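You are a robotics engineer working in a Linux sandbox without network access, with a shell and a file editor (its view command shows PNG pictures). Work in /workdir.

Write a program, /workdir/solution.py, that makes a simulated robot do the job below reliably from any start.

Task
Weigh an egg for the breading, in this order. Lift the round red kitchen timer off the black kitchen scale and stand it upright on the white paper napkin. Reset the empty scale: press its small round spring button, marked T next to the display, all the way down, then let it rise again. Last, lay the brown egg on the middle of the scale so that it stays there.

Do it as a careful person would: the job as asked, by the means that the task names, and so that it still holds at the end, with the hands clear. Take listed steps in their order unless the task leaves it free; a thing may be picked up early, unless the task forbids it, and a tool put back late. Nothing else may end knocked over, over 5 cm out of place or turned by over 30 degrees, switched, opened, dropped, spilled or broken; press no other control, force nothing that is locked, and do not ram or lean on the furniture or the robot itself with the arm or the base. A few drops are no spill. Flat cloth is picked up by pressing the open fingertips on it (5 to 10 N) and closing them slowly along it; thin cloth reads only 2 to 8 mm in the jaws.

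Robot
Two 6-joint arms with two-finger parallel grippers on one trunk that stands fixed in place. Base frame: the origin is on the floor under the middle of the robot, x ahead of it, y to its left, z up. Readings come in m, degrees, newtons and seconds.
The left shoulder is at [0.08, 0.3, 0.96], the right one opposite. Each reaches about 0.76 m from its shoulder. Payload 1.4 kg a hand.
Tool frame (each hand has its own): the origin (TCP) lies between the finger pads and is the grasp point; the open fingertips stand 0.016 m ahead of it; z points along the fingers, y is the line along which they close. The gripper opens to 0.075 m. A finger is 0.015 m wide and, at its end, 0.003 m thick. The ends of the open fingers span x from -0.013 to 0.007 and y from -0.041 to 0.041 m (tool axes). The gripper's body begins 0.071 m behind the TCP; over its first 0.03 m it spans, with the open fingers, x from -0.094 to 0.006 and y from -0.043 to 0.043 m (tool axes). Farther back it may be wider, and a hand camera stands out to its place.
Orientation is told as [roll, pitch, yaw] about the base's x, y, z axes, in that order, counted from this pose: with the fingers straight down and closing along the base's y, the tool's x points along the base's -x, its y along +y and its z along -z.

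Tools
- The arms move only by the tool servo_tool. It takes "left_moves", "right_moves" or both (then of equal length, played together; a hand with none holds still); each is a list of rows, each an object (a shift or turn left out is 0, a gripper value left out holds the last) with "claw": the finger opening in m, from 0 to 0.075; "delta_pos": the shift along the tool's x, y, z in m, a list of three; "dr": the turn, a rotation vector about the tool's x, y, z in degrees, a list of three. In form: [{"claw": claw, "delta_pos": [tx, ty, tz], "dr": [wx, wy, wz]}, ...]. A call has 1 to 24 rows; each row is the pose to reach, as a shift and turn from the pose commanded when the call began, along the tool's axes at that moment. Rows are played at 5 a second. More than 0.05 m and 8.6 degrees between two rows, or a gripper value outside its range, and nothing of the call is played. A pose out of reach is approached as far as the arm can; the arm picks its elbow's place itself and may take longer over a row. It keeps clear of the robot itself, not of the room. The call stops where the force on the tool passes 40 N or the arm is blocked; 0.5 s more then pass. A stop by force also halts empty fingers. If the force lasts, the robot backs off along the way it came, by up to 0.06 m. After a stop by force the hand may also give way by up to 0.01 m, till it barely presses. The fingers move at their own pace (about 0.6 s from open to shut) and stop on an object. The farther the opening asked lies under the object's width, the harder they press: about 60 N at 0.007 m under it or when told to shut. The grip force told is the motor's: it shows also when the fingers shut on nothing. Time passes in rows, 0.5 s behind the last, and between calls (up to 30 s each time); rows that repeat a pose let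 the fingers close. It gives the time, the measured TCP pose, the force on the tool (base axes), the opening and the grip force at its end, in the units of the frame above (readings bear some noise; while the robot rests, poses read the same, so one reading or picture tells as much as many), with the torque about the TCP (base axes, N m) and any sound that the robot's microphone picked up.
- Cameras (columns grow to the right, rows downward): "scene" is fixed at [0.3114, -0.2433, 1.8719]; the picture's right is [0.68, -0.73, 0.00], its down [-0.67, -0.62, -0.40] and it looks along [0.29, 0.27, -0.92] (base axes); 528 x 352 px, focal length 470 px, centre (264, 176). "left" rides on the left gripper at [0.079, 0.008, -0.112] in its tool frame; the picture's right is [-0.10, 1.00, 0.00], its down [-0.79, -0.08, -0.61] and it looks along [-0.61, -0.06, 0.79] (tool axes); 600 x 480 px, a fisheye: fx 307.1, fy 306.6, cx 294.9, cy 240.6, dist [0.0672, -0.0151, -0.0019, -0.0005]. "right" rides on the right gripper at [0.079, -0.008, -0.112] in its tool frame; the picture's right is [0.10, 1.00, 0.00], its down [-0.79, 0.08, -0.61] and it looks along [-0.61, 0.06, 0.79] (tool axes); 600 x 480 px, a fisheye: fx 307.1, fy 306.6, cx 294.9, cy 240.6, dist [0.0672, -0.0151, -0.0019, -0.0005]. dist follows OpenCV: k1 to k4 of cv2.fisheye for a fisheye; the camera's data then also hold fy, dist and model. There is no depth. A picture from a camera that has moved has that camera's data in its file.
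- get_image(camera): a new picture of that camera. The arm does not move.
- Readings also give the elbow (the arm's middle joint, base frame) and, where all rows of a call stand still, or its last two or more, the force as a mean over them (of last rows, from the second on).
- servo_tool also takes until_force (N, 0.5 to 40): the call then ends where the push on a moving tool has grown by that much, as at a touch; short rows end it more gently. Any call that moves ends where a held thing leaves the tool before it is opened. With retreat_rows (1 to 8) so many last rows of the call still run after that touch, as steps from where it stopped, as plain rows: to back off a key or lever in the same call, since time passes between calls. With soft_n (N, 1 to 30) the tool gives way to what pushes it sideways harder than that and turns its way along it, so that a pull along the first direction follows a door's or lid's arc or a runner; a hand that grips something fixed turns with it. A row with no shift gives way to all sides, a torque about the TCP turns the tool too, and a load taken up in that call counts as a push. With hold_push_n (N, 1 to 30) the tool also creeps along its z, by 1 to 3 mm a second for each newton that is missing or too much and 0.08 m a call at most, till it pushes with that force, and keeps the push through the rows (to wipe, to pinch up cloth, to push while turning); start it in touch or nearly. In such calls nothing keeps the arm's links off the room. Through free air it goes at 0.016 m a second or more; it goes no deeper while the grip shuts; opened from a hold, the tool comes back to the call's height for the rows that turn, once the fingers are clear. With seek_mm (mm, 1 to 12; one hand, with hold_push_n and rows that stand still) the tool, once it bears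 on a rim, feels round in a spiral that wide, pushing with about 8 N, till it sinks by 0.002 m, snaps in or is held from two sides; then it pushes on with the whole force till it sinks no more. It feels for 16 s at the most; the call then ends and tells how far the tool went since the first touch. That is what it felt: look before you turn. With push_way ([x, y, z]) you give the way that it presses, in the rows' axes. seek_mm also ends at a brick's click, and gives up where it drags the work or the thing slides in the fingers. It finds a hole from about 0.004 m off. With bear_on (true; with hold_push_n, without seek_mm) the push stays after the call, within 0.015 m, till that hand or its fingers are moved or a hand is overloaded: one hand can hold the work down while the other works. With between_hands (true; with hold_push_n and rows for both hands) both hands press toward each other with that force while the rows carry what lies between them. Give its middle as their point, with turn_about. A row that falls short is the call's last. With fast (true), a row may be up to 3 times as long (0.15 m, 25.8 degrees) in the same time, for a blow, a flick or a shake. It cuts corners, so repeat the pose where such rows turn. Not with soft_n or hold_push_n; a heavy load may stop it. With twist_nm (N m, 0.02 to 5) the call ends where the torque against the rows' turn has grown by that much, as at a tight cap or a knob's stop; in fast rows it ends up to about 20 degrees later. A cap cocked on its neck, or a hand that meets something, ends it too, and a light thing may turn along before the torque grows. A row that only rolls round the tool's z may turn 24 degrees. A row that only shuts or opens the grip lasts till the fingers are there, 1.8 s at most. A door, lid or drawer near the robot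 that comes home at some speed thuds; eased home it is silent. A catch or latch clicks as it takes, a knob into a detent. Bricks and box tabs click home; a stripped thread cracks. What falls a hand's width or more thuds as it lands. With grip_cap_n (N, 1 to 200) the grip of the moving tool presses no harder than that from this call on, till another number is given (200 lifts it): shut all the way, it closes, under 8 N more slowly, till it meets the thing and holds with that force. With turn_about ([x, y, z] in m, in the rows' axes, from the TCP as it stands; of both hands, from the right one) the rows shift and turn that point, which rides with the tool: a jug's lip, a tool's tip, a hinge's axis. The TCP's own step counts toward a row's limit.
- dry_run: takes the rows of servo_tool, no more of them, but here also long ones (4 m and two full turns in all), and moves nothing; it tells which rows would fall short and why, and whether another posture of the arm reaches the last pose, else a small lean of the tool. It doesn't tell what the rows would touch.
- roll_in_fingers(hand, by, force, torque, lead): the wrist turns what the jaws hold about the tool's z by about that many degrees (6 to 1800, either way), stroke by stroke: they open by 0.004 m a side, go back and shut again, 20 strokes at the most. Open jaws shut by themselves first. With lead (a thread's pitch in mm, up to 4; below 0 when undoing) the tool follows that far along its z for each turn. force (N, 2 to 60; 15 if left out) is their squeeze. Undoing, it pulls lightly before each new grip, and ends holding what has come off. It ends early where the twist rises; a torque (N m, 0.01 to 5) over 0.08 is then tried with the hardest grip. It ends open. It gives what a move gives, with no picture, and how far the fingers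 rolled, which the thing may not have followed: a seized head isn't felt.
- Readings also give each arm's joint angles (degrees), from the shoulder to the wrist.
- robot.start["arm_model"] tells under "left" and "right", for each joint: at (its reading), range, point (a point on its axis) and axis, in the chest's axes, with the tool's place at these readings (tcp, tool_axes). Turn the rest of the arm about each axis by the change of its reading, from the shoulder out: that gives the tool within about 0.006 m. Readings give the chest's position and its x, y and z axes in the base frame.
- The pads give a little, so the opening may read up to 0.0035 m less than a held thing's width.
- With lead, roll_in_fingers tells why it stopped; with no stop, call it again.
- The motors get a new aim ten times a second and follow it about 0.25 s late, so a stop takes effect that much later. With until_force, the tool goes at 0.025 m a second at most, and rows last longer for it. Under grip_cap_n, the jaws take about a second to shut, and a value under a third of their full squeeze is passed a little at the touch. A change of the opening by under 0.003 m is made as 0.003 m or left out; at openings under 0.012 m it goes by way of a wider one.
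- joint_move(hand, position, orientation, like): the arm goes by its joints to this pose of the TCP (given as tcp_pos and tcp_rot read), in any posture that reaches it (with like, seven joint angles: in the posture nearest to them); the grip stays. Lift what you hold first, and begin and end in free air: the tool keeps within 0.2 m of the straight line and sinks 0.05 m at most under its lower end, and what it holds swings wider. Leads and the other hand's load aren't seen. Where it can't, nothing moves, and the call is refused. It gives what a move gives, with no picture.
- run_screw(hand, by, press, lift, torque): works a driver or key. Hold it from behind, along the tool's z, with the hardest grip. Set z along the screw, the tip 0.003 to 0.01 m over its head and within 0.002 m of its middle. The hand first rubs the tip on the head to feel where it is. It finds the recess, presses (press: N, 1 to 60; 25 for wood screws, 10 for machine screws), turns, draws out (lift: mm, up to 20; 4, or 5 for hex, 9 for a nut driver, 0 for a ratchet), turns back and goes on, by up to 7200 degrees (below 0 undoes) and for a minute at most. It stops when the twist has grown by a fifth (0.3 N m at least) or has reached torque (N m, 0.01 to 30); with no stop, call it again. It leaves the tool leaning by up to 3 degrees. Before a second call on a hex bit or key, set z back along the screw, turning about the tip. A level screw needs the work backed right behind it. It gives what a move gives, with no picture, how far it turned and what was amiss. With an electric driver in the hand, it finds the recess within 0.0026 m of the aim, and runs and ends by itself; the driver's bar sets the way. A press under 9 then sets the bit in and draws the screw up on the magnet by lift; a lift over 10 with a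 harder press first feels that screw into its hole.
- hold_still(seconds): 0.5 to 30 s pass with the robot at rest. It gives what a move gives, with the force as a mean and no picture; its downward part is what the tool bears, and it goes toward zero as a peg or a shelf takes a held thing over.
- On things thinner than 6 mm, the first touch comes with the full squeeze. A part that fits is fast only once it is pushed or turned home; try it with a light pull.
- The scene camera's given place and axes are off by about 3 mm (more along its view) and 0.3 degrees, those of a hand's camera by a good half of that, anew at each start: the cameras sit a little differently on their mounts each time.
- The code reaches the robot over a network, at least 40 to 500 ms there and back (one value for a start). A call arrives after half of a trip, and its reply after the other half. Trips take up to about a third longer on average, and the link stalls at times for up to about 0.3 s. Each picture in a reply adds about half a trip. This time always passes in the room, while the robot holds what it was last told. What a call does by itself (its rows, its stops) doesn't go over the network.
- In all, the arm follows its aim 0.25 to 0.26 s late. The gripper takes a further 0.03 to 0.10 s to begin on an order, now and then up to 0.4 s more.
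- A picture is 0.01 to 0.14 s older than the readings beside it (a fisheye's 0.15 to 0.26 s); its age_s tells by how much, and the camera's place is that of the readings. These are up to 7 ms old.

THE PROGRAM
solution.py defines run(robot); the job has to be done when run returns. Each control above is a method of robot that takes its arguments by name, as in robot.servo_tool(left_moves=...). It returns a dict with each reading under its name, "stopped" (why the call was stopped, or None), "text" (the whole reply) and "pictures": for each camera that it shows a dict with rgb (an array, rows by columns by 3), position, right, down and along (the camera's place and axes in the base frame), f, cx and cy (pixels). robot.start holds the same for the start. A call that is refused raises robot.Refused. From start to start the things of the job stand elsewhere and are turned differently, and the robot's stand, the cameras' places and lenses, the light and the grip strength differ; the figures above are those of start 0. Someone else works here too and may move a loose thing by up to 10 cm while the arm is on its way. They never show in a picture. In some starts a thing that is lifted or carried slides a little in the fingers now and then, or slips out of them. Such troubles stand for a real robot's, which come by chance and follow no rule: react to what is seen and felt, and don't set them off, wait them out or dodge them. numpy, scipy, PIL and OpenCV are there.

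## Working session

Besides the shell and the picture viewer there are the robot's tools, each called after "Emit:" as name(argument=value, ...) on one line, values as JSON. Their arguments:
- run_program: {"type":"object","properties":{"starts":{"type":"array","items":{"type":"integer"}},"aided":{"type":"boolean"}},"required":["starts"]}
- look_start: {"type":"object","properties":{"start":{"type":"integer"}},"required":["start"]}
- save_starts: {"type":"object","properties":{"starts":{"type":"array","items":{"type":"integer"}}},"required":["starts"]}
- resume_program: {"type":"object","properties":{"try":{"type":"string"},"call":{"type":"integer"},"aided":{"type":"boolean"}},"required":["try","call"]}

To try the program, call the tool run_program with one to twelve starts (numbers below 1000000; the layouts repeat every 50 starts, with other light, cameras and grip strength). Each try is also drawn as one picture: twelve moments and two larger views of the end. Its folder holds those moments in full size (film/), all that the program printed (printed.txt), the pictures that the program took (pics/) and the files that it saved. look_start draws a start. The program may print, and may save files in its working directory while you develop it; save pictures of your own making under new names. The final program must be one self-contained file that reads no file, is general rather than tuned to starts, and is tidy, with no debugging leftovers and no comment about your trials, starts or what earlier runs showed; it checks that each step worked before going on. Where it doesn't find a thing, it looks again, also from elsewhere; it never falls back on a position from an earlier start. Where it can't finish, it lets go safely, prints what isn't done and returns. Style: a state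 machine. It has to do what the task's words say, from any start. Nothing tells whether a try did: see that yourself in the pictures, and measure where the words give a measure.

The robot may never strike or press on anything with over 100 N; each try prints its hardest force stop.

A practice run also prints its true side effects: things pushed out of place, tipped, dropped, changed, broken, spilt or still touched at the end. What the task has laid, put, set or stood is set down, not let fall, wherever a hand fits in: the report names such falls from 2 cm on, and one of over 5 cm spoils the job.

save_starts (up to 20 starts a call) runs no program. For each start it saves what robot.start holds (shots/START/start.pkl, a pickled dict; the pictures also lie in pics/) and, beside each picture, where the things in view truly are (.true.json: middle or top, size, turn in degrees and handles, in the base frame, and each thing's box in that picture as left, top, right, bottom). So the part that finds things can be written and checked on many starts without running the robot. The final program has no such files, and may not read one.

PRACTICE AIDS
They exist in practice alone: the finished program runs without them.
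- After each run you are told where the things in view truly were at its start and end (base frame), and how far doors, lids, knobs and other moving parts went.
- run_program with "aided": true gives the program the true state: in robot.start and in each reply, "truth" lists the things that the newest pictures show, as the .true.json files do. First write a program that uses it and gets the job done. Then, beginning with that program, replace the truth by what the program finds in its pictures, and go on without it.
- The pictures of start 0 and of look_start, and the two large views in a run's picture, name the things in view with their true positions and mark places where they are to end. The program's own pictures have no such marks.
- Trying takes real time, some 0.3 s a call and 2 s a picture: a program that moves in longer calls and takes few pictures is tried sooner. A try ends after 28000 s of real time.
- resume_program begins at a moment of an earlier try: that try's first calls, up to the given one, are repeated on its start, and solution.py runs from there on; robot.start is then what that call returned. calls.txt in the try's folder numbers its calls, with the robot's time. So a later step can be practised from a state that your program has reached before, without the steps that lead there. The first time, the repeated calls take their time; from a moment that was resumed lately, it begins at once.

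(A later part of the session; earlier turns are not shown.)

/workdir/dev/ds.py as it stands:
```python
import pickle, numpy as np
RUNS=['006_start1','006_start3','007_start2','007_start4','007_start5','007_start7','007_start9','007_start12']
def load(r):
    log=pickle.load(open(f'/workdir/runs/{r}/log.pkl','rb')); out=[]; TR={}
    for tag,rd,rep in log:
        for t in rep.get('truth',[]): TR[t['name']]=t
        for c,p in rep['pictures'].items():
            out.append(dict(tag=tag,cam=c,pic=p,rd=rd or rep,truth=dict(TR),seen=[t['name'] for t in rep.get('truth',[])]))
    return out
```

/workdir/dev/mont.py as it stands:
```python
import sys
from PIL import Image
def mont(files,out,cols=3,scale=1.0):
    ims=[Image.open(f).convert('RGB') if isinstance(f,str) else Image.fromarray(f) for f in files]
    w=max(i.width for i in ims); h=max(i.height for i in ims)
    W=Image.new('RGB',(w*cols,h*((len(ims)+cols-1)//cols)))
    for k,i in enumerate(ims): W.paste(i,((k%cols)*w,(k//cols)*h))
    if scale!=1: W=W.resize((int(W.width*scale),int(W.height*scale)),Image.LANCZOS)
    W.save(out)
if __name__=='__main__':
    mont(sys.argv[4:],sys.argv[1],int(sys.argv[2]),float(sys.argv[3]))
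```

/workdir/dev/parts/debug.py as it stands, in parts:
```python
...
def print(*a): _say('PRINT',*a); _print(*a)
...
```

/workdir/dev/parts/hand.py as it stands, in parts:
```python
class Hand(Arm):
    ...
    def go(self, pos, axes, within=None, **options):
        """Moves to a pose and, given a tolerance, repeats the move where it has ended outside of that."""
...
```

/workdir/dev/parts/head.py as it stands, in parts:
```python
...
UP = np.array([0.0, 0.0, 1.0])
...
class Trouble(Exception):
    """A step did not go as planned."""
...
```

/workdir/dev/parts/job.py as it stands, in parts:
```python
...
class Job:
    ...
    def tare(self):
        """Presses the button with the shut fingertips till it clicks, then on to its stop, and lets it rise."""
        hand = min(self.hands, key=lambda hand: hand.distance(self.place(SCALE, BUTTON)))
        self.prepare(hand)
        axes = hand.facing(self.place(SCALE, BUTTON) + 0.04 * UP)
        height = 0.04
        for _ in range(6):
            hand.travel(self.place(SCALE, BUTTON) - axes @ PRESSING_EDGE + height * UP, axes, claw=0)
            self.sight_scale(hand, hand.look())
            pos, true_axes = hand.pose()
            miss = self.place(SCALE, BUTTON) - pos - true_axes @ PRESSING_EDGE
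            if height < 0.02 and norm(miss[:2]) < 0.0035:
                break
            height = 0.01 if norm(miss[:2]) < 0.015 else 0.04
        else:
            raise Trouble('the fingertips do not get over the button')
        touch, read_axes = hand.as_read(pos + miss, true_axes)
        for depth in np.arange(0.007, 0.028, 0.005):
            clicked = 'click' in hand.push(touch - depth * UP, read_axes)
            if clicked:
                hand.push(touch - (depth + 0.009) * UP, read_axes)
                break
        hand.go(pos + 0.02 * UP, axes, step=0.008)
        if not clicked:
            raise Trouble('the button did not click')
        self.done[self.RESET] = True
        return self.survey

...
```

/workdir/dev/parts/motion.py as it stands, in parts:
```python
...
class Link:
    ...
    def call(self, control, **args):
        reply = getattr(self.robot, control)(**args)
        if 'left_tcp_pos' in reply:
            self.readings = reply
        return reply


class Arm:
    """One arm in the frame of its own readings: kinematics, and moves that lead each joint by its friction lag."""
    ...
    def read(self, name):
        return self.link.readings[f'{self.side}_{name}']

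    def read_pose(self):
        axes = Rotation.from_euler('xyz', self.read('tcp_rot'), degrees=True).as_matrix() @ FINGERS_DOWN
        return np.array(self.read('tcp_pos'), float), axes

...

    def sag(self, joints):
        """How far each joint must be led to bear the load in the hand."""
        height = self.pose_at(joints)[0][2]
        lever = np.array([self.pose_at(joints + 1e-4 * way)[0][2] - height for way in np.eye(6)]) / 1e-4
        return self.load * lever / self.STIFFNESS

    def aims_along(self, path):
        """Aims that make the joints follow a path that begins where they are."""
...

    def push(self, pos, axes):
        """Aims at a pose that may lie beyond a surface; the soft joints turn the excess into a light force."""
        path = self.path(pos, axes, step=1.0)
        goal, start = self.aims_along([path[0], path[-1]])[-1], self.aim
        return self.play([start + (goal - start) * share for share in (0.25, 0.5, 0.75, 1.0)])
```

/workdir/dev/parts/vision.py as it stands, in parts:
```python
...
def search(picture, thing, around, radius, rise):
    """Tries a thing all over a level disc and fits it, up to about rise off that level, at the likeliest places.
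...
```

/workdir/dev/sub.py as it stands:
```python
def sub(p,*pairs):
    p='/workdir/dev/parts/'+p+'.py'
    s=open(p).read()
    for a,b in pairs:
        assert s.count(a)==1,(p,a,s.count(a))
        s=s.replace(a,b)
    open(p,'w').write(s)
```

```bash
cd /workdir; cat dev/parts/models.py dev/parts/vision.py; cat dev/parts/debug.py dev/build.sh dev/sumr.py; ls runs | tail -30
```

```text
# ---------------------------------------------------------------------------------------------------- things

def lathe(profile, count=40):
    """Points on a body of revolution about z, from (radius, height) pairs."""
    return np.array([radius * level(angle) + height * UP for radius, height in profile
                     for angle in np.linspace(0, 2 * np.pi, count, endpoint=False)])


def slab(half_x, half_y, cloud):
    """A cloud repeated at the four corners of a rectangle."""
    return np.vstack([np.add(cloud, (x, y, 0)) for x in (-half_x, half_x) for y in (-half_y, half_y)])


def fingers(shape, opening):
    return [np.add(shape, (0, opening / 2, 0)) * (1, side, 1) for side in (-1, 1)]


@dataclass(eq=False)
class Thing:
    """A thing of the job. Its model's origin is the middle of what it stands on."""
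    name: str
    model: list
    step: float                     # grid on which it is searched for
    headings: tuple                 # turns in which it is searched for, in degrees
    least_merit: float              # of a convincing fit
    grip_heights: tuple = None      # the lowest and the highest place of the TCP over its foot
    lead: float = None              # how far ahead of the TCP it sits best on the pads
    widths: tuple = None            # the opening's range while it is held
    opening: float = None           # to reach round it
    squeeze: float = None           # N
    weight: float = None            # N; None for a thing that is not carried
    lift: float = None              # the least height over the table at which it is carried


TABLE = 0.9                                     # height of the table's top
PLATE = np.array([0.11, 0.085, 0.018])          # the scale's half length, half width and height
BUTTON = np.array([-0.086, -0.055, 0.021])      # top of the tare button, in the scale's frame
MIDDLE = np.array([0.016, 0.0, 0.018])          # middle of the weighing surface behind the display
FOOT_RADIUS = 0.029                             # of the timer
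ARC = np.linspace(-np.pi / 2, np.pi / 2, 13)
RIM = [(0.0185 + 0.0025 * np.cos(angle), 0.0155 + 0.0025 * np.sin(angle)) for angle in ARC[::2]]
CAP = [(0.0305, 0.0512), (0.0295, 0.056), (0.023, 0.0615)]
SHELL = lathe([(0.0217 * np.cos(angle), 0.028 * np.sin(angle)) for angle in ARC], 24)[:, ::-1] + 0.021 * UP

SCALE = Thing('scale', [Part(slab(0.089, 0.064, lathe(RIM, 24)), grey=1),
                        Part(slab(0.013, 0.031, [(-0.086, 0, 0.018)]), display=0.8, light=1)],
              step=0.012, headings=range(0, 360, 12), least_merit=1.3)
NAPKIN = Thing('napkin', [Part(slab(0.075, 0.06, [(0, 0, 0.001)]), paper=0.5, grey=0.5)],
               step=0.012, headings=range(0, 180, 15), least_merit=1.25)
TIMER = Thing('timer', [Part(lathe(CAP), red=1),
                        Part(lathe([(0.031, 0.0355)] + CAP), foot_only=True, light=1.5),
                        Part(lathe([(0.031, 0.0336)] + CAP), foot_only=True, light=-1.5),
                        Part(lathe([(FOOT_RADIUS, 0.001), (0.031, 0.003)] + CAP), any_step=1.5)],
              step=0.006, headings=(0,), least_merit=1.15,
              grip_heights=(0.022, 0.05), lead=0.0, widths=(0.054, 0.067), opening=0.075,
              squeeze=30, weight=1.8, lift=0.04)
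EGG = Thing('egg', [Part(SHELL, any_step=0.7, shell=1)],
            step=0.006, headings=(0, 60, 120), least_merit=1.1,
            grip_heights=(0.023, 0.027), lead=0.004, widths=(0.034, 0.058), opening=0.068,
            squeeze=8, weight=0.55, lift=0.014)

# The gripper in its tool frame; a finger is given from its inner face outward.
FINGERTIP = [(0.005, 0, 0.0145), (0.005, 0.003, 0.0145), (-0.008, 0, 0.0145), (-0.016, 0, -0.0015),
             (-0.026, 0, -0.0135), (0.007, 0, -0.0135), (0.007, 0.008, -0.0135)]
FINGER = FINGERTIP + [(0.006, 0.025, -0.052), (0.008, 0.026, -0.068), (-0.06, 0, -0.06)]
FINGER_ROOM = [(0.005, 0.004, 0.016), (0.005, 0.012, 0.016), (-0.01, 0.008, 0.024),
               (0.015, 0.012, 0), (0, 0.022, -0.03)]
PALM = slab(0.05, 0.065, [(-0.042, 0, -0.064), (-0.042, 0, -0.105)])
PRESSING_EDGE = np.array([0.004, 0.0, 0.016])
CAMERA = np.array([0.079, 0.0, -0.112])
CAMERA_ROOM = 0.021                             # the least height of the camera over a surface


# ---------------------------------------------------------------------------------------------------- seeing

def colour_layers(rgb):
    """Per pixel, how much it looks like each of LAYERS. The table's wood sets the white balance."""
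    image = cv2.GaussianBlur(rgb.astype(np.float32), (0, 0), 0.7)
    red, green, blue = cv2.split(image)
    hue = (green - blue) / np.maximum(red - blue, 1)
    wood = (red - blue > 0.4 * red) & (red > 60) & (red < 245) & (hue > 0.4) & (hue < 0.8)
    reference = np.median(image[wood], axis=0) if wood.sum() > 500 else 190 * WOOD
    red, green, blue = cv2.split((image * WOOD / reference).astype(np.float32))
    light = (red + green + blue) / 3
    hue = (green - blue + 0.015) / (np.maximum(red - blue, 0) + 0.03)
    warmth = (red - blue) / (red + 0.1)
    layers = {'grey': ramp(warmth, 0.58, 0.12),
              'paper': ramp(warmth, 0.45, 0.15) * ramp(light, 0.4, 0.7),
              'display': ramp((green - 0.75 * red - 0.25 * blue) / (light + 0.3), 0.0, 0.04) * ramp(warmth, 0.35, 0.25),
              'red': ramp((red - 2 * green + blue) / (cv2.dilate(red, np.ones((5, 5))) + 0.1), 0.05, 0.4),
              'shell': ramp(hue, 0.53, 0.4) * ramp(hue, 0.12, 0.22) * ramp(warmth, 0.2, 0.35) * ramp(light, 0.06, 0.18),
              'light': 0.5 * np.log(light + 0.08)}
    return cv2.merge([layers[name].astype(np.float32) for name in LAYERS])


class Picture:
    """One picture as colour layers, with the camera's geometry and a mask of what is in clear view."""

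    def __init__(self, shot):
        self.origin = np.array(shot['position'], float)
        self.axes = Rotation.from_matrix(np.array([shot['right'], shot['down'], shot['along']]).T).as_matrix()
        self.focal = np.array([shot['f'], shot.get('fy', shot['f'])])
        self.centre = np.array([shot['cx'], shot['cy']]) - 0.5
        self.fisheye = shot.get('dist')
        self.layers = colour_layers(shot['rgb'])
        self.clear = np.ones(self.layers.shape[:2], np.float32)
        if self.fisheye is not None:
            rows, columns = np.indices(self.clear.shape)
            self.clear[np.hypot(columns - self.centre[0], rows - self.centre[1]) > 1.05 * self.focal[0]] = 0
        self.blurred = {}

    def project(self, points):
        local = (points - self.origin) @ self.axes
        if self.fisheye is None:
            return local[..., :2] / local[..., 2:] * self.focal + self.centre
        radius = norm(local[..., :2], axis=-1, keepdims=True) + 1e-12
        angle = np.arctan2(radius, local[..., 2:])
        angle = angle * np.polyval(np.r_[self.fisheye[::-1], 1], np.minimum(angle, 1.3) ** 2)
        return local[..., :2] / radius * angle * self.focal + self.centre

    def sample(self, pixels, blur=1):
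        """The layers at rows of pixels, and whether these are in clear view."""
        if blur not in self.blurred:
            share = cv2.GaussianBlur(self.clear, (0, 0), blur)[..., None] + 1e-6
            smooth = cv2.GaussianBlur(self.layers * self.clear[..., None], (0, 0), blur) / share
            self.blurred[blur] = np.dstack([smooth, self.clear])
        values = cv2.remap(self.blurred[blur], pixels.astype(np.float32), None, cv2.INTER_LINEAR)
        return values[..., :-1], values[..., -1]

    def outline(self, cloud, spacing=5):
        """Evenly spaced points on the silhouette of a convex cloud, and its outward normals in the picture."""
        rays = unit(cloud - self.origin)
        axis = unit(rays.mean(axis=0))
        if (rays @ axis).min() < 0.1:
            axis = -UP
        flat = rays / np.maximum(rays @ axis, 0.01)[:, None] @ np.linalg.svd(axis[None])[2][1:].T
        corners = cloud[cv2.convexHull((1e3 * flat).astype(np.float32), returnPoints=False)[:, 0]]
        shares = np.linspace(0, 1, 12, endpoint=False)[:, None]
        loop = (corners[:, None] + shares * (np.roll(corners, -1, axis=0) - corners)[:, None]).reshape(-1, 3)
        loop = np.vstack([loop, loop[0]])
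        length = np.r_[0, np.cumsum(norm(np.diff(self.project(loop), axis=0), axis=1))]
        marks = np.linspace(0, length[-1], max(24, int(length[-1] / spacing)), endpoint=False)
        points, ahead, behind = (np.column_stack([np.interp(marks + shift, length, column, period=length[-1])
                                                  for column in loop.T]) for shift in (0, 1, -1))
        pixels = self.project(points)
        normals = unit(self.project(ahead) - self.project(behind))[:, ::-1] * [1, -1]
        return points, normals * np.sign(np.sum(normals * (pixels - pixels.mean(axis=0))))

    def hide(self, cloud, margin=3):
        """Masks out a convex thing that stands in front."""
        points, normals = self.outline(cloud)
        cv2.fillPoly(self.clear, [np.round(self.project(points) + margin * normals).astype(np.int32)], 0)
        self.blurred = {}


class Part:
    """A convex piece of a model. The weights name the layers that are higher inside its outline than outside;
    any_step counts an edge of whatever colours, and foot_only leaves out all of the outline but its lower edge."""

    def __init__(self, cloud, any_step=0.0, foot_only=False, **weights):
        self.cloud, self.any_step, self.foot_only = np.array(cloud, float), any_step, foot_only
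        self.weights = np.array([weights.get(name, 0.0) for name in LAYERS], np.float32)
        self.round = norm(self.cloud[:, :2].mean(axis=0)) < 1e-6

    def edge(self, picture, pos, axes, spacing=5):
        """Outline points in the model's frame, with their normals in the picture."""
        points, normals = picture.outline(self.cloud @ axes.T + pos, spacing)
        points, bottom = (points - pos) @ axes, self.cloud[:, 2].min()
        foot = points[:, 2] < bottom + 1e-4
        if self.round and (picture.origin - pos) @ axes[:, 2] < bottom:
            points[foot, :2] *= -1      # from below, what it stands on hides the far rim, and the near rim shows
        keep = foot | (not self.foot_only)
        return points[keep], normals[keep]


@dataclass
class Sighting:
    pos: np.ndarray
    axes: np.ndarray
    support: np.ndarray = None      # per part: the share of its visible outline that lies on an edge
    seen: np.ndarray = None         # per part: how many outline points are in view
    likeness: float = 0.0

    @property
    def heading(self):
        return np.arctan2(self.axes[1, 0], self.axes[0, 0])

    @property
    def lean(self):
        """The turn from upright to how it stands."""
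        return self.axes @ turn('z', -self.heading)

    @property
    def slope(self):
        return norm(self.axes[:2, 2])

    @property
    def merit(self):
        """How well the colours and the main outline agree with the picture, up to 2."""
        return self.likeness + self.support[0]

    @property
    def close_merit(self):
        """The same with all outlines, for a thing between the fingers, whose main part may be in their shade."""
        return self.likeness + self.support.mean()


def likeness(picture, model, places, axes):
    """For a model at each of places: how far its colours show inside its outlines and not around them, up to 1."""
    middle, total, score = places.mean(axis=0), 0, np.zeros(len(places))
    for part in model:
        colours = part.weights[:-1]
        if part.foot_only or not colours.any():
            continue
        rim = part.edge(picture, middle, axes, spacing=1e3)[0] @ axes.T
        spokes = rim - rim.mean(axis=0)
        inside = np.vstack([rim[::2] - 0.25 * spokes[::2], rim[1::4] - 0.7 * spokes[1::4]])
        outside = rim + 0.25 * unit(spokes) * np.minimum(norm(spokes, axis=1), 0.04)[:, None]
        for ring, sign in (inside, 1), (outside, -1):
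            values, clear = picture.sample(picture.project(places[:, None] + ring))
            score += sign * np.mean((values[..., :-1] @ colours - colours.sum() / 2) * clear, axis=1)
        total += colours.sum()
    return score / max(total, 1e-9)


def fit(picture, model, pos, axes, spread, pivot=None):
    """Lays a model onto the picture's edges. spread tells how far it may shift along and turn about its own axes.

    Poses are drawn from a cloud that closes in on the best of them, while the picture is blurred less and less."""
    pivot = pos if pivot is None else pivot
    ways = np.diag(spread)[np.flatnonzero(spread)]
    random = np.random.default_rng(0)
    mean, cov = np.zeros(len(ways)), np.eye(len(ways))

    def placed(guess):
        shift, spin = (guess @ ways).reshape(2, 3) @ axes.T
        spin = Rotation.from_rotvec(spin).as_matrix()
        return pivot + shift + spin @ (pos - pivot), spin @ axes

    def pixels_at(guess):
        origin, frame = placed(guess)
        return picture.project(sites @ frame.T + origin)

    def contrast(pixels, blur):
        inner, inner_clear = picture.sample(pixels - (blur + 0.5) * normals, blur)
        outer, outer_clear = picture.sample(pixels + (blur + 0.5) * normals, blur)
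        step = inner - outer
        step[..., -1] = 0.3 * np.tanh(step[..., -1] / 0.3)
        either = np.hypot(step[..., -1], 0.3 * step[..., 0])
        return np.einsum('knl,nl->kn', step, weights) + either * any_step, inner_clear * outer_clear

    for sweep in range(40):
        if sweep % 5 == 0:
            edges = [part.edge(picture, *placed(mean)) for part in model]
            owner = np.repeat(np.arange(len(model)), [len(points) for points, _ in edges])
            sites, normals = (np.vstack(items) for items in zip(*edges))
            within = norm(pixels_at(mean) - picture.centre, axis=1) < 1.2 * picture.centre[0]
            if not within.any():
                return Sighting(pos, axes, np.zeros(len(model)), np.zeros(len(model)))
            owner, sites, normals = owner[within], sites[within], normals[within]
            weights = np.array([part.weights for part in model])[owner]
            any_step = np.array([part.any_step for part in model])[owner]
        pixels = pixels_at(mean)
        slope = np.array([pixels_at(mean + 0.01 * way) - pixels for way in np.eye(len(ways))]) / 0.01
        steps = random.multivariate_normal(np.zeros(len(ways)), cov, 300)
        moves = np.tensordot(steps, slope, 1)
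        scatter = np.median(np.sum(moves * normals, axis=2).std(axis=0))
        value, clear = contrast(pixels + moves, 2 ** int(np.log2(np.clip(0.8 * scatter, 1, 8))))
        score = np.sum(value * clear, axis=1) - 0.25 * np.sum((mean + steps) ** 2, axis=1)
        best = steps[np.argsort(-score)[:30]]
        mean, cov = mean + best.mean(axis=0), 0.3 * cov + 0.7 * best.T @ best / len(best)
        if scatter < 0.12:
            break
    origin, frame = placed(mean)
    (value,), (clear,) = contrast(pixels_at(mean)[None], 1)
    seen, borne_out = (np.bincount(owner, count, len(model)) for count in (clear, clear * (value > 0.12)))
    colours = likeness(picture, model, origin[None], frame)[0]
    return Sighting(origin, frame, borne_out / np.maximum(seen, 8), seen, colours)


def search(picture, thing, around, radius, rise):
    """Tries a thing all over a level disc and fits it, up to about rise off that level, at the likeliest places.

    Returns the best fit, or None where none is convincing. A wide search meets look-alikes, so it needs more proof,
    and a hand's camera is close enough that the thing's details must show, too."""
    wide = radius > 0.2
    span = np.arange(-radius, radius + thing.step / 2, thing.step)
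    grid = np.array([(x, y, 0) for x in span for y in span if np.hypot(x, y) <= radius]) + around
    headings = np.radians(thing.headings)
    spread = [thing.step, thing.step, rise, 0, 0, headings[-1] / len(headings)]
    scores = np.array([likeness(picture, thing.model, grid, turn('z', heading)) for heading in headings])
    found = []
    for _ in range(12 if wide else 5):
        row, cell = np.unravel_index(scores.argmax(), scores.shape)
        found.append(fit(picture, thing.model, grid[cell], turn('z', headings[row]), spread))
        nearby = norm(grid - grid[cell], axis=1) < 5 * thing.step
        scores[np.ix_(np.abs(wrap(headings - headings[row])) < 0.6, nearby)] = -1
    found = [sighting for sighting in found if sighting.merit > (1.5 if wide else thing.least_merit)
             and (picture.fisheye is None or sighting.support.mean() > 0.45)]
    return max(found, key=lambda sighting: sighting.merit + 0.5 * sighting.support.mean(), default=None)




# ======== development add-on
import pickle, time as _time, traceback
_LOG=[]; _TR={}
def _pc(a): return np.round(np.array(a)*100).astype(int).tolist()
def _mm(a): return np.round(np.array(a)*1e3,1).tolist()
_TXT=[]
def _say(*a): _TXT.append(' '.join(str(x) for x in a))
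_call=Link.call
def _c(s,control,**a):
    r=_call(s,control,**a)
    for t in r.get('truth',[]): _TR[t['name']]=t
    _LOG.append((control,a,dict(r),dict(_TR)))
    for l in r['text'].split('\n'):
        if l.strip() and not any(l.startswith(k) for k in ('left','right','time','chest','taken','truth','stops so')): _say('     TEXT',len(_LOG),l[:200])
    return r
Link.call=_c
_NAMES={'timer':'kitchen timer','egg':'egg','napkin':'paper napkin','scale':'kitchen scale'}
def _tr(n):
    t=_TR.get(_NAMES[n]); return f"{n}@{t['centre']} y{t.get('yaw')} t{t.get('tilt')}" if t else ''
def _wrap(cls,name,after):
    f=getattr(cls,name) if not isinstance(cls,dict) else cls[name]
    def g(*a,**k):
        r=f(*a,**k); after(r,*a,**k); return r
    g.__name__=name
    if isinstance(cls,dict): cls[name]=g
    else: setattr(cls,name,g)
def _go(r,h,pos,axes,**k):
    p,R=h.pose(); _say(f"  #{len(_LOG)} t{h.link.readings['time']} go {h.side} {np.round(pos,3).tolist()} err{_mm(p-pos)} bend{np.degrees(h.aim[2]):.0f} tilt{np.degrees(np.arccos(-R[2,2])):.0f} hd{np.degrees(h.heading()):.0f} op{h.read('opening')}",_tr(h.held.name) if h.held else '')
_wrap(Hand,'go',_go)
_wrap(Arm,'push',lambda r,h,pos,axes,**k:_say(f"  #{len(_LOG)} push err{_mm(h.read_pose()[0]-pos)} z{h.read_pose()[0][2]} F{h.read('force')}",_tr(h.held.name) if h.held else _TR.get('kitchen scale tare button',{}).get('now')))
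def _pl(r,h,aims,*a,**k):
    import sys
    if sys._getframe(2).f_code.co_name=='set_down': _say(f"  #{len(_LOG)} push err{_mm(h.read_pose()[0]-sys._getframe(2).f_locals['step'])} z{h.read_pose()[0][2]} F{h.read('force')}",_tr(h.held.name))
_wrap(Arm,'play',_pl)
_wrap(Hand,'locate',lambda r,h,*a:_say(f"    locate {r} shift{_mm(h.shift)} twist{np.round(Rotation.from_matrix(h.twist).as_rotvec(degrees=True),1).tolist()}",_LAST[0]))
_wrap(Hand,'calibrate',lambda r,h:_say('    mount',_mm(h.mount),_LAST[0]))
_wrap(Hand,'seize',lambda r,h,*a:_say('    seize',h.read('opening'),_mm(h.foot),_tr(h.held.name)))
_wrap(Job,'watch_load',lambda r,j,h:_say('    load',_mm(h.foot),np.round(h.held_foot(),4).tolist(),_LAST[0],_tr(h.held.name)))
_LAST=['']
def _fit(r,*a,**k):
    import sys; who=sys._getframe(2).f_code.co_name
    if a and who in('follow','watch_load','<listcomp>','locate'): _rec(who,a[0],[t.name for t in (SCALE,NAPKIN,TIMER,EGG) if t.model is a[1]][0],([np.array(x) for x in a[2:]],k),r)
    _LAST[0]=f"{np.round(r.pos,4).tolist()} hd{np.degrees(r.heading):.0f} like{r.likeness:.2f} sup{_pc(r.support)} n{r.seen.astype(int).tolist()}"
_wrap(globals(),'fit',_fit)
_VIS=[]
def _rec(kind,pic,name,args,r): _VIS.append((kind,len(_LOG)-1,pic.origin.copy(),pic.axes.copy(),np.packbits(pic.clear>0.5),name,args,None if r is None else (r.pos.copy(),r.axes.copy(),r.support,r.likeness)))
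def _search(r,pic,thing,*a):
    _rec('search',pic,thing.name,a,r)
    if r is not None: _fit(r)
    _say('    search',thing.name,_LAST[0] if r is not None else 'NONE',_tr(thing.name))
_wrap(globals(),'search',_search)
_follow=Job.follow
def _fo(j,h,t,**k):
    try: _follow(j,h,t,**k)
    finally: _say('    follow',_LAST[0],_tr(t.name))
Job.follow=_fo
_wrap(Job,'choose_grip',lambda g,j,t:_say(f"    grip {g.hand.side} cost{g.cost:.1f} hd{np.degrees(g.heading):.0f} tilt{np.degrees(g.tilt):.0f} h{g.height:.3f} goal{_mm(g.goal)} {g.onto.name}"))
_STATES=[]
for _n in ('survey','take','put','tare','confirm','recover','give_up'):
    def _mk(n,f):
        def g(j): _say('STATE',n,j.link.readings['time']); _STATES.append(n[:2] if n not in('take','tare') else n); return f(j)
        g.__name__=n; return g
    setattr(Job,_n,_mk(_n,getattr(Job,_n)))
_print=print
def print(*a): _say('PRINT',*a); _print(*a)
def run(robot):
    for t in robot.start.get('truth',[]): _TR[t['name']]=t
    try: Job(robot).run()
    except Exception: _say(traceback.format_exc()); _print(traceback.format_exc()[-600:])
    finally:
        _print(' '.join(_STATES)); open('trace.txt','w').write('\n'.join(_TXT)+'\n'); pickle.dump((dict(robot.start),_LOG),open('log.pkl','wb')); pickle.dump(_VIS,open('vis.pkl','wb'))
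#!/bin/bash
cd /workdir/dev/parts; cat head.py vision.py models.py motion.py hand.py job.py "${@}" > /workdir/solution.py; python3 -c "import ast;ast.parse(open('/workdir/solution.py').read())" && wc -l /workdir/solution.py
import sys,glob,re,pickle,numpy as np
for d in sorted(glob.glob(f'/workdir/runs/{sys.argv[1]}_*'),key=lambda s:int(s.split('start')[1])):
    try: L=open(d+'/trace.txt').read().split('\n')
    except FileNotFoundError: continue
    st,log=pickle.load(open(d+'/log.pkl','rb'))
    go=[l for l in L if ' go ' in l]
    bend=min(int(re.search(r'bend(-?\d+)',l).group(1)) for l in go)
    errs=[np.linalg.norm(eval(re.search(r'err(\[.*?\])',l).group(1))) for l in go]
    grips=[]; last=None
    for l in L:
        if l.startswith('    grip'): last=l.split()
        if l.startswith('    seize'): grips.append(f"{last[1][0]}:{last[4]}/{last[3]}/w{l.split()[1]}")
    ev=[]
    # unheld moves of things, and slides
    prev={}
    for i,(c,a,r,T) in enumerate(log):
        for n,k in (('T','kitchen timer'),('E','egg'),('N','paper napkin'),('S','kitchen scale')):
            if k not in T: continue
            p=np.array(T[k]['centre'])
            if 'left_tcp_pos' in r: rd=r
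            if i==0: continue
            dist=min(np.linalg.norm(np.array(rd[s+'_tcp_pos'])-p) for s in ('left','right'))
            if n in prev and np.linalg.norm(p-prev[n][0])>0.008 and min(dist,prev[n][1])>0.04: ev.append(f"{n}moved#{i+1}:{np.linalg.norm(p-prev[n][0])*1e3:.0f}@{prev[n][1]*1e3:.0f}>{dist*1e3:.0f}")
            prev[n]=(p,dist)
    loads=[eval(re.search(r'load (\[.*?\])',l).group(1)) for l in L if l.startswith('    load')]
    print(d.split('/')[-1],f'minbend{bend} maxerr{max(errs):.0f}',' '.join(grips),' '.join(ev))
    for l in L:
        if l.startswith('PRINT') and 'is done' not in l or 'TEXT' in l and 'heard: click' not in l: print('     ',l.strip()[:170])
014_start56
015_start51
015_start53
015_start55
015_start56
015_start57
015_start59
016_start60
016_start61
016_start63
016_start64
016_start65
016_start66
016_start67
016_start68
017_start102
017_start54
017_start63
017_start69
018_start102
019_start100
019_start103
019_start106
019_start107
019_start108
019_start112
019_start114
019_start117
019_start118
019_start152
```

```bash
cd /workdir; for d in runs/019_start107 runs/019_start108 runs/015_start57 runs/019_start100; do echo == $d; awk '/STATE tare/{f=1} f{print} /STATE survey/{if(f&&c++>=0)exit}' $d/trace.txt | cut -c1-200; done; ls runs/019_start107; ls runs/019_start107/pics | head -80
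```

```text
== runs/019_start107
STATE tare 80.6
  #43 t86.7 go right [0.459, -0.037, 1.03] err[-2.6, 1.6, -0.3] bend49 tilt34 hd34 op0.0 
  #44 t89.2 go right [0.504, -0.008, 0.977] err[-0.4, -0.6, 1.5] bend40 tilt34 hd33 op0.0 
    locate True shift[-3.1, 3.5, 8.7] twist[4.0, -1.8, 1.4] [0.5914, 0.053, 0.8989] hd1 like0.78 sup[100, 100] n[121, 41]
  #46 t91.4 go right [0.504, -0.008, 0.947] err[1.6, -0.2, -1.9] bend50 tilt34 hd33 op0.0 
    locate True shift[-4.8, 4.6, 6.2] twist[4.0, -1.9, 1.3] [0.5959, 0.0489, 0.9023] hd-0 like0.27 sup[100, 21] n[112, 42]
     TEXT 48 heard: click
  #48 push err[1.0, 0.9, 7.9] z0.9312 F[5.5, 4.0, 3.6] 0.0015
  #49 push err[5.5, 5.1, 14.7] z0.929 F[1.7, -0.8, 5.5] -0.0
  #50 t98.3 go right [0.504, -0.007, 0.962] err[-0.3, -0.2, -1.2] bend44 tilt34 hd33 op0.0 
STATE survey 98.3
== runs/019_start108
STATE tare 83.8
  #59 t88.7 go right [0.453, -0.035, 1.03] err[-0.1, 1.2, 3.3] bend48 tilt35 hd35 op0.0 
  #60 t90.7 go right [0.497, -0.005, 0.977] err[-0.6, 0.2, 0.8] bend39 tilt34 hd34 op0.0 
    locate True shift[-8.0, 2.8, 5.5] twist[0.5, -2.2, -3.5] [0.5861, 0.0564, 0.8976] hd1 like0.77 sup[100, 100] n[120, 41]
  #62 t92.0 go right [0.497, -0.005, 0.947] err[-1.6, -0.4, 0.3] bend49 tilt34 hd34 op0.0 
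    locate True shift[-8.5, 4.0, 4.8] twist[0.9, -2.3, -3.8] [0.5881, 0.0514, 0.9006] hd-0 like0.41 sup[100, 62] n[112, 42]
     TEXT 64 heard: click
  #64 push err[0.1, 0.3, 6.4] z0.9312 F[4.4, 2.9, 7.1] 0.002
  #65 push err[0.0, 0.5, 14.5] z0.9303 F[1.4, 0.0, 6.7] 0.002
  #66 t96.7 go right [0.495, -0.005, 0.966] err[-0.8, -0.3, -0.9] bend44 tilt34 hd34 op0.0 
STATE survey 96.7
== runs/015_start57
STATE tare 98.2
  #57 t103.8 go right [0.448, -0.041, 1.03] err[-3.4, 4.1, 2.3] bend48 tilt34 hd35 op0.0 
  #58 t106.1 go right [0.492, -0.011, 0.977] err[-1.8, -1.0, 0.2] bend40 tilt34 hd34 op0.0 
    locate True shift[-14.9, 2.7, 7.2] twist[4.5, -1.7, 1.6] [0.5816, 0.0485, 0.896] hd0 like0.80 sup[100, 100] n[121, 42]
  #60 t107.9 go right [0.492, -0.011, 0.947] err[-0.3, 0.5, -1.5] bend50 tilt34 hd34 op0.0 
    locate True shift[-15.2, 1.7, 5.4] twist[4.8, -1.8, 1.8] [0.5833, 0.0482, 0.9016] hd-0 like0.35 sup[95, 40] n[113, 42]
     TEXT 62 heard: click
  #62 push err[1.0, 1.9, 6.0] z0.9301 F[0.7, 0.2, 5.5] 0.002
  #63 push err[3.3, 2.3, 14.8] z0.9299 F[2.8, 2.2, 6.8] 0.002
  #64 t113.9 go right [0.492, -0.011, 0.963] err[0.2, 0.1, 0.4] bend44 tilt34 hd34 op0.0 
STATE survey 113.9
== runs/019_start100
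STATE tare 60.9
  #39 t66.0 go right [0.451, -0.085, 1.03] err[-1.9, 0.8, -0.3] bend48 tilt28 hd29 op0.0 
  #40 t68.1 go right [0.497, -0.059, 0.977] err[0.6, -0.7, 1.2] bend40 tilt28 hd29 op0.0 
    locate True shift[-8.5, -3.6, 3.7] twist[-0.2, -0.6, -0.8] [0.5855, 0.0004, 0.8977] hd1 like0.77 sup[100, 100] n[120, 44]
  #42 t69.7 go right [0.497, -0.059, 0.947] err[-0.2, -0.3, -1.6] bend50 tilt28 hd29 op0.0 
    locate True shift[-7.8, -4.0, 2.5] twist[-0.0, -0.2, -0.8] [0.5856, -0.001, 0.9019] hd1 like0.72 sup[100, 98] n[113, 45]
     TEXT 44 heard: click
  #44 push err[-0.9, 0.2, 8.3] z0.9359 F[3.8, 2.8, 4.0] 0.002
  #45 push err[-0.3, -1.0, 16.0] z0.9346 F[1.1, 0.6, 8.8] 0.002
  #46 t75.1 go right [0.498, -0.06, 0.964] err[-0.4, 1.1, -0.1] bend45 tilt28 hd29 op0.0 
STATE survey 75.1
calls.txt
film
film.png
log.pkl
pics
printed.txt
solution.py
trace.txt
vis.pkl
000_left.json
000_left.png
000_right.json
000_right.png
000_scene.json
000_scene.png
007_scene.json
007_scene.png
010_right.json
010_right.png
012_right.json
012_right.png
015_right.json
015_right.png
018_right.json
018_right.png
020_right.json
020_right.png
023_right.json
023_right.png
025_right.json
025_right.png
030_right.json
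030_right.png
033_right.json
033_right.png
036_right.json
036_right.png
038_right.json
038_right.png
055_scene.json
055_scene.png
059_right.json
059_right.png
061_right.json
061_right.png
070_scene.json
070_scene.png
072_left.json
072_left.png
075_left.json
075_left.png
078_left.json
078_left.png
081_left.json
081_left.png
083_left.json
083_left.png
086_left.json
086_left.png
088_left.json
088_left.png
093_left.json
093_left.png
096_left.json
096_left.png
099_left.json
099_left.png
114_scene.json
114_scene.png
116_scene.json
116_scene.png
```

```bash
cd /workdir; cat runs/019_start107/calls.txt | sed -n 40,62p; python3 dev/mont.py /tmp/m1.png 2 1.0 runs/019_start107/pics/059_right.png runs/019_start107/pics/061_right.png; cat dev/replay.py | head -40
```

```text
40 76.4 s servo_tool
41 80.6 s servo_tool
42 81.2 s get_image
43 86.7 s servo_tool
44 89.2 s servo_tool
45 89.7 s get_image
46 91.4 s servo_tool
47 92.0 s get_image
48 94.2 s servo_tool
49 96.0 s servo_tool
50 98.3 s servo_tool
51 100.6 s servo_tool
52 105.5 s servo_tool
53 106.0 s get_image
54 110.7 s servo_tool
55 111.3 s get_image
56 114.8 s servo_tool
57 115.3 s get_image
58 118.3 s servo_tool
59 120.3 s servo_tool
60 120.9 s get_image
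61 123.1 s hold_still
62 123.6 s get_image
exec(open('/workdir/dev/lib.py').read())
def runlog(r):
    return pickle.load(open(f'/workdir/runs/{r}/log.pkl','rb'))
import glob
TH={t.name:t for t in (SCALE,NAPKIN,TIMER,EGG)}
FULL={'timer':'kitchen timer','egg':'egg','napkin':'paper napkin','scale':'kitchen scale'}
def vis(pattern,kinds=None,names=None,build=True):
    for d in sorted(glob.glob(f'/workdir/runs/{pattern}')):
        try: V=pickle.load(open(d+'/vis.pkl','rb'))
        except FileNotFoundError: continue
        st,log=runlog(d.split('/')[-1])
        for kind,i,o,ax,clear,name,args,res in V:
            if kind=='<listcomp>': kind='watch_load'
            if kinds and kind not in kinds or names and name not in names: continue
            c,a,r,T=log[i]
            if 'camera' not in a: continue
            sh=r['pictures'][a['camera']]; pic=None
            if build:
                pic=Picture(sh); pic.origin,pic.axes=o,ax; pic.clear=np.unpackbits(clear)[:pic.clear.size].reshape(pic.clear.shape).astype(np.float32)
            yield dict(run=d.split('/')[-1],i=i+1,kind=kind,cam=a['camera'],pic=pic,rgb=sh['rgb'],thing=TH[name],args=args,res=res,truth=T.get(FULL[name]),T=T)
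```

View /tmp/m1.png

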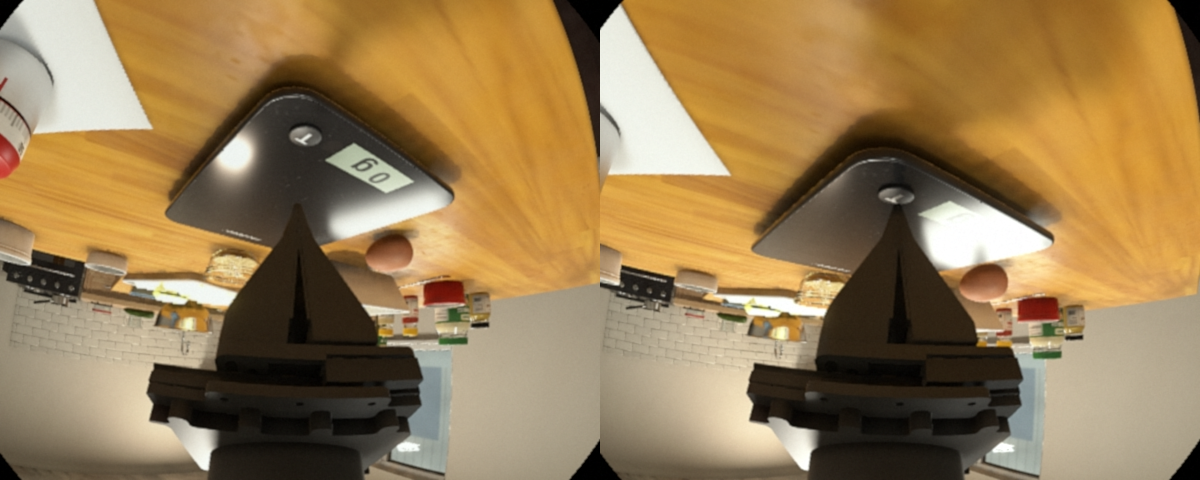

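```bash
cd /workdir; cat > dev/presses.py <<'E'
import sys,glob,re
for pat in sys.argv[1:]:
  for d in sorted(glob.glob(f'/workdir/runs/{pat}_*'),key=lambda s:int(s.split('start')[1])):
    try: L=open(d+'/trace.txt').read().split('\n')
    except FileNotFoundError: continue
    on=False; out=[]; tilt=''
    for l in L:
        if l.startswith('STATE'): on='tare' in l
        if not on: continue
        if ' go ' in l and not out: tilt=re.search(r'tilt\d+ hd-?\d+',l).group(0)
        if 'click' in l: out.append('CLICK')
        if ' push ' in l: out.append(re.search(r'err\[.*?\]',l).group(0)[3:].replace(' ','')+'='+l.split()[-1])
        if 'tip ' in l: out.append(l.strip())
    print(d.split('/')[-1],tilt,' '.join(out))
E
python3 dev/presses.py 015 016 017 019 014 013; cat dev/lib.py | head -30
```

```text
015_start51 tilt26 hd29 CLICK [-1.0,-0.3,6.3]=0.002 [-0.7,-1.0,14.4]=0.002
015_start53 tilt19 hd32 CLICK [0.5,-1.7,6.4]=0.002 [-0.8,-0.5,14.9]=0.002
015_start55 tilt24 hd36 CLICK [-0.2,-0.2,5.7]=0.0019 [-0.3,0.0,13.9]=0.002
015_start56 tilt28 hd29 CLICK [0.8,0.7,8.0]=0.002 [0.9,0.7,16.2]=0.002
015_start57 tilt34 hd34 CLICK [1.0,1.9,6.0]=0.002 [3.3,2.3,14.8]=0.002
015_start59 tilt20 hd-33 CLICK [-0.1,-1.1,6.0]=0.002 [0.7,0.6,14.5]=0.002
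016_start60 tilt26 hd29 CLICK [-0.5,1.8,5.7]=0.002 [0.5,0.1,14.0]=0.002
016_start61 tilt24 hd32 CLICK [-1.1,0.5,7.7]=0.002 [-0.4,-1.0,15.8]=0.002
016_start63  
016_start64 tilt28 hd29 CLICK [-0.6,-0.5,7.3]=0.002 [-1.1,0.4,16.1]=0.002
016_start65 tilt24 hd36 CLICK [-2.3,-1.5,8.2]=0.002 [-1.6,-2.3,16.6]=0.002
016_start66 tilt22 hd36 CLICK [-0.0,-2.3,6.6]=0.002 [-0.4,-2.0,15.0]=0.002
016_start67 tilt27 hd33 CLICK [0.6,0.9,7.0]=0.0017 [0.0,1.6,14.3]=0.002
016_start68 tilt20 hd-33 CLICK [0.4,-1.0,6.7]=0.002 [1.0,0.2,14.5]=0.002
017_start54  
017_start63 tilt20 hd-32 CLICK [-0.4,1.1,7.0]=0.002 [-1.4,-0.6,14.1]=0.002
017_start69 tilt26 hd-36 CLICK [0.7,-0.5,6.9]=0.0018 [0.1,-1.0,14.8]=0.002
017_start102  
019_start100 tilt28 hd29 CLICK [-0.9,0.2,8.3]=0.002 [-0.3,-1.0,16.0]=0.002
019_start103 tilt20 hd33 CLICK [0.7,-1.3,6.9]=0.002 [0.6,-1.1,15.1]=0.002
019_start106 tilt30 hd29 CLICK [1.0,2.6,6.3]=0.002 [2.0,0.5,14.6]=0.002
019_start107 tilt34 hd33 CLICK [1.0,0.9,7.9]=0.0015 [5.5,5.1,14.7]=-0.0
019_start108 tilt34 hd34 CLICK [0.1,0.3,6.4]=0.002 [0.0,0.5,14.5]=0.002
019_start112 tilt26 hd28 CLICK [1.2,-2.8,7.1]=0.002 [1.0,-2.5,14.9]=0.002
019_start114 tilt28 hd30 CLICK [-1.9,0.9,6.7]=0.002 [-1.9,0.6,15.4]=0.002
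019_start117 tilt22 hd-33 CLICK [1.7,-1.1,8.2]=0.0013 [2.8,0.4,15.5]=0.002
019_start118 tilt20 hd-34 CLICK [0.5,0.9,6.2]=0.0009 [0.6,0.9,13.0]=0.002
019_start152 tilt30 hd22 CLICK [0.2,0.7,6.3]=0.002 [-0.0,2.1,14.7]=0.002
014_start50 tilt25 hd29 CLICK [-1.0,-1.2,6.7]=0.0016 [-1.4,-0.2,14.9]=0.002
014_start51  
014_start53  
014_start54 tilt21 hd36 CLICK [0.2,1.8,5.7]=0.002 [1.2,0.5,14.0]=0.002
014_start55 tilt24 hd36 CLICK [0.5,1.3,8.4]=0.0014 [1.2,-0.0,15.5]=0.002
014_start56  
013_start2 tilt29 hd21 CLICK [-0.5,1.5,5.2]=0.002 [-0.9,1.4,13.3]=0.002
013_start17 tilt22 hd-33 CLICK [0.7,-0.6,7.4]=0.002 [0.3,-0.9,15.6]=0.002
013_start19 tilt21 hd36 CLICK [-2.7,0.6,6.0]=0.002 [-2.6,0.4,14.5]=0.002
013_start52 tilt28 hd22 CLICK [2.2,2.8,7.4]=0.002 [1.9,2.6,15.9]=0.002
013_start57 tilt32 hd34 CLICK [1.5,0.5,7.8]=0.002 [2.7,2.6,15.8]=0.002
013_start58 tilt34 hd33 CLICK [-0.6,0.3,7.3]=0.002 [0.5,-1.1,15.3]=0.002
013_start62 tilt26 hd29 CLICK [-0.8,0.1,5.6]=0.002 [-0.4,-0.5,13.6]=0.002
013_start102 tilt28 hd22 CLICK [-1.6,0.6,6.7]=0.002 [-1.5,0.2,15.2]=0.002
import sys,pickle,json,time; sys.path.insert(0,'/workdir/dev')
from ds import *; from mont import mont
for f in ('head','vision','models','motion','hand','job'):
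    try: exec(compile(open(f'/workdir/dev/parts/{f}.py').read(),f+'.py','exec'))
    except FileNotFoundError: pass
np.set_printoptions(precision=1,suppress=True,linewidth=200)
def shot(i):
    s=pickle.load(open(f'/workdir/shots/{i}/start.pkl','rb')); T={}
    for c in ('scene','left','right'):
        for t in json.load(open(f'/workdir/shots/{i}/pics/000_{c}.true.json'))['things']: T[t['name']]=t
    return s,T
def show(im,pic,model,pos,axes,col=(0,255,255),k=1):
    for part in model:
        pts=part.edge(pic,pos,axes)[0]@axes.T+pos
        for u in pic.project(pts): cv2.circle(im,tuple(np.round(((u+.5)*k-.5)*16).astype(int).tolist()),14,col,-1,cv2.LINE_AA,4)
def rpose(x):
    rd=x['rd']; s=x['cam']
    return np.array(rd[s+'_tcp_pos']),Rotation.from_euler('xyz',rd[s+'_tcp_rot'],degrees=True).as_matrix()@FINGERS_DOWN,rd[s+'_opening']
def mounts(d):
    out={}
    for tag,side in (('cal','right'),('egg0','left')):
        x=[x for x in d if x['tag']==tag][-1]; p,R,w=rpose(x)
        out[side]=-(fit(Picture(x['pic']),[Part(f,light=-2) for f in fingers(FINGERTIP,w)],p,R,[.002]*3+[0]*3).pos-p)@R
    return out
def handpic(x,m):
    p,R,w=rpose(x); pic=Picture(x['pic']); pic.origin=pic.origin+R@m[x['cam']]
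    for c in fingers(FINGER,w)+[np.array(PALM)]: pic.hide(c@R.T+p,3)
    return pic,p,R

def located(x,m):
```

```bash
cd /workdir; cp -r dev/parts /tmp/parts_before_press; python3 - <<'E'
exec(open('dev/sub.py').read())
sub('motion',
('''    def sag(self, joints):
        """How far each joint must be led to bear the load in the hand."""''',
'''    def sag(self, joints, push=0.0):
        """How far each joint must be led to bear the load in the hand and to push straight down."""'''),
('return self.load * lever / self.STIFFNESS','return (self.load - push) * lever / self.STIFFNESS'),
('''    def push(self, pos, axes):
        """Aims at a pose that may lie beyond a surface; the soft joints turn the excess into a light force."""
        path = self.path(pos, axes, step=1.0)
        goal, start = self.aims_along([path[0], path[-1]])[-1], self.aim
''','''    def push(self, pos, axes, force=0.0):
        """Aims at a pose on a surface and leads the soft joints to press straight down, so that nothing skids."""
        path = self.path(pos, axes, step=1.0)
        goal, start = self.aims_along([path[0], path[-1]])[-1] + self.sag(path[-1], force), self.aim
'''))
sub('job',
('''        for depth in np.arange(0.007, 0.028, 0.005):
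            clicked = 'click' in hand.push(touch - depth * UP, read_axes)
            if clicked:
                hand.push(touch - (depth + 0.009) * UP, read_axes)
                break
        hand.go(pos + 0.02 * UP, axes, step=0.008)
        if not clicked:
            raise Trouble('the button did not click')
''','''        heard = ''.join(hand.push(touch - 0.003 * UP, read_axes, force) for force in (0, 3))
        hand.push(touch - 0.003 * UP, read_axes, force=7)
        skid = norm((hand.read_pose()[0] - touch)[:2])
        hand.push(touch + 0.005 * UP, read_axes)
        hand.go(pos + 0.02 * UP, axes, step=0.008)
        if 'click' not in heard or skid > 0.004:
            raise Trouble('the button may not have gone all the way down')
'''))
E
cat > dev/parts/presspic.py <<'E'

_push=Arm.push
def _pp(h,pos,axes,force=0.0):
    r=_push(h,pos,axes,force)
    if force>=7:
        h.link.call('get_image',camera=h.side)
    return r
Arm.push=_pp
E
sed -i 's/_wrap(Arm,.push.,lambda r,h,pos,axes,\*\*k:/_wrap(Arm,"push",lambda r,h,pos,axes,*a,**k:/' dev/parts/debug.py; grep -n "push" dev/parts/debug.py | cut -c1-120; dev/build.sh debug.py presspic.py
```

```text
32:_wrap(Arm,"push",lambda r,h,pos,axes,*a,**k:_say(f"  #{len(_LOG)} push err{_mm(h.read_pose()[0]-pos)} z{h.read_pose()
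35:    if sys._getframe(2).f_code.co_name=='set_down': _say(f"  #{len(_LOG)} push err{_mm(h.read_pose()[0]-sys._getframe
1144 /workdir/solution.py
```

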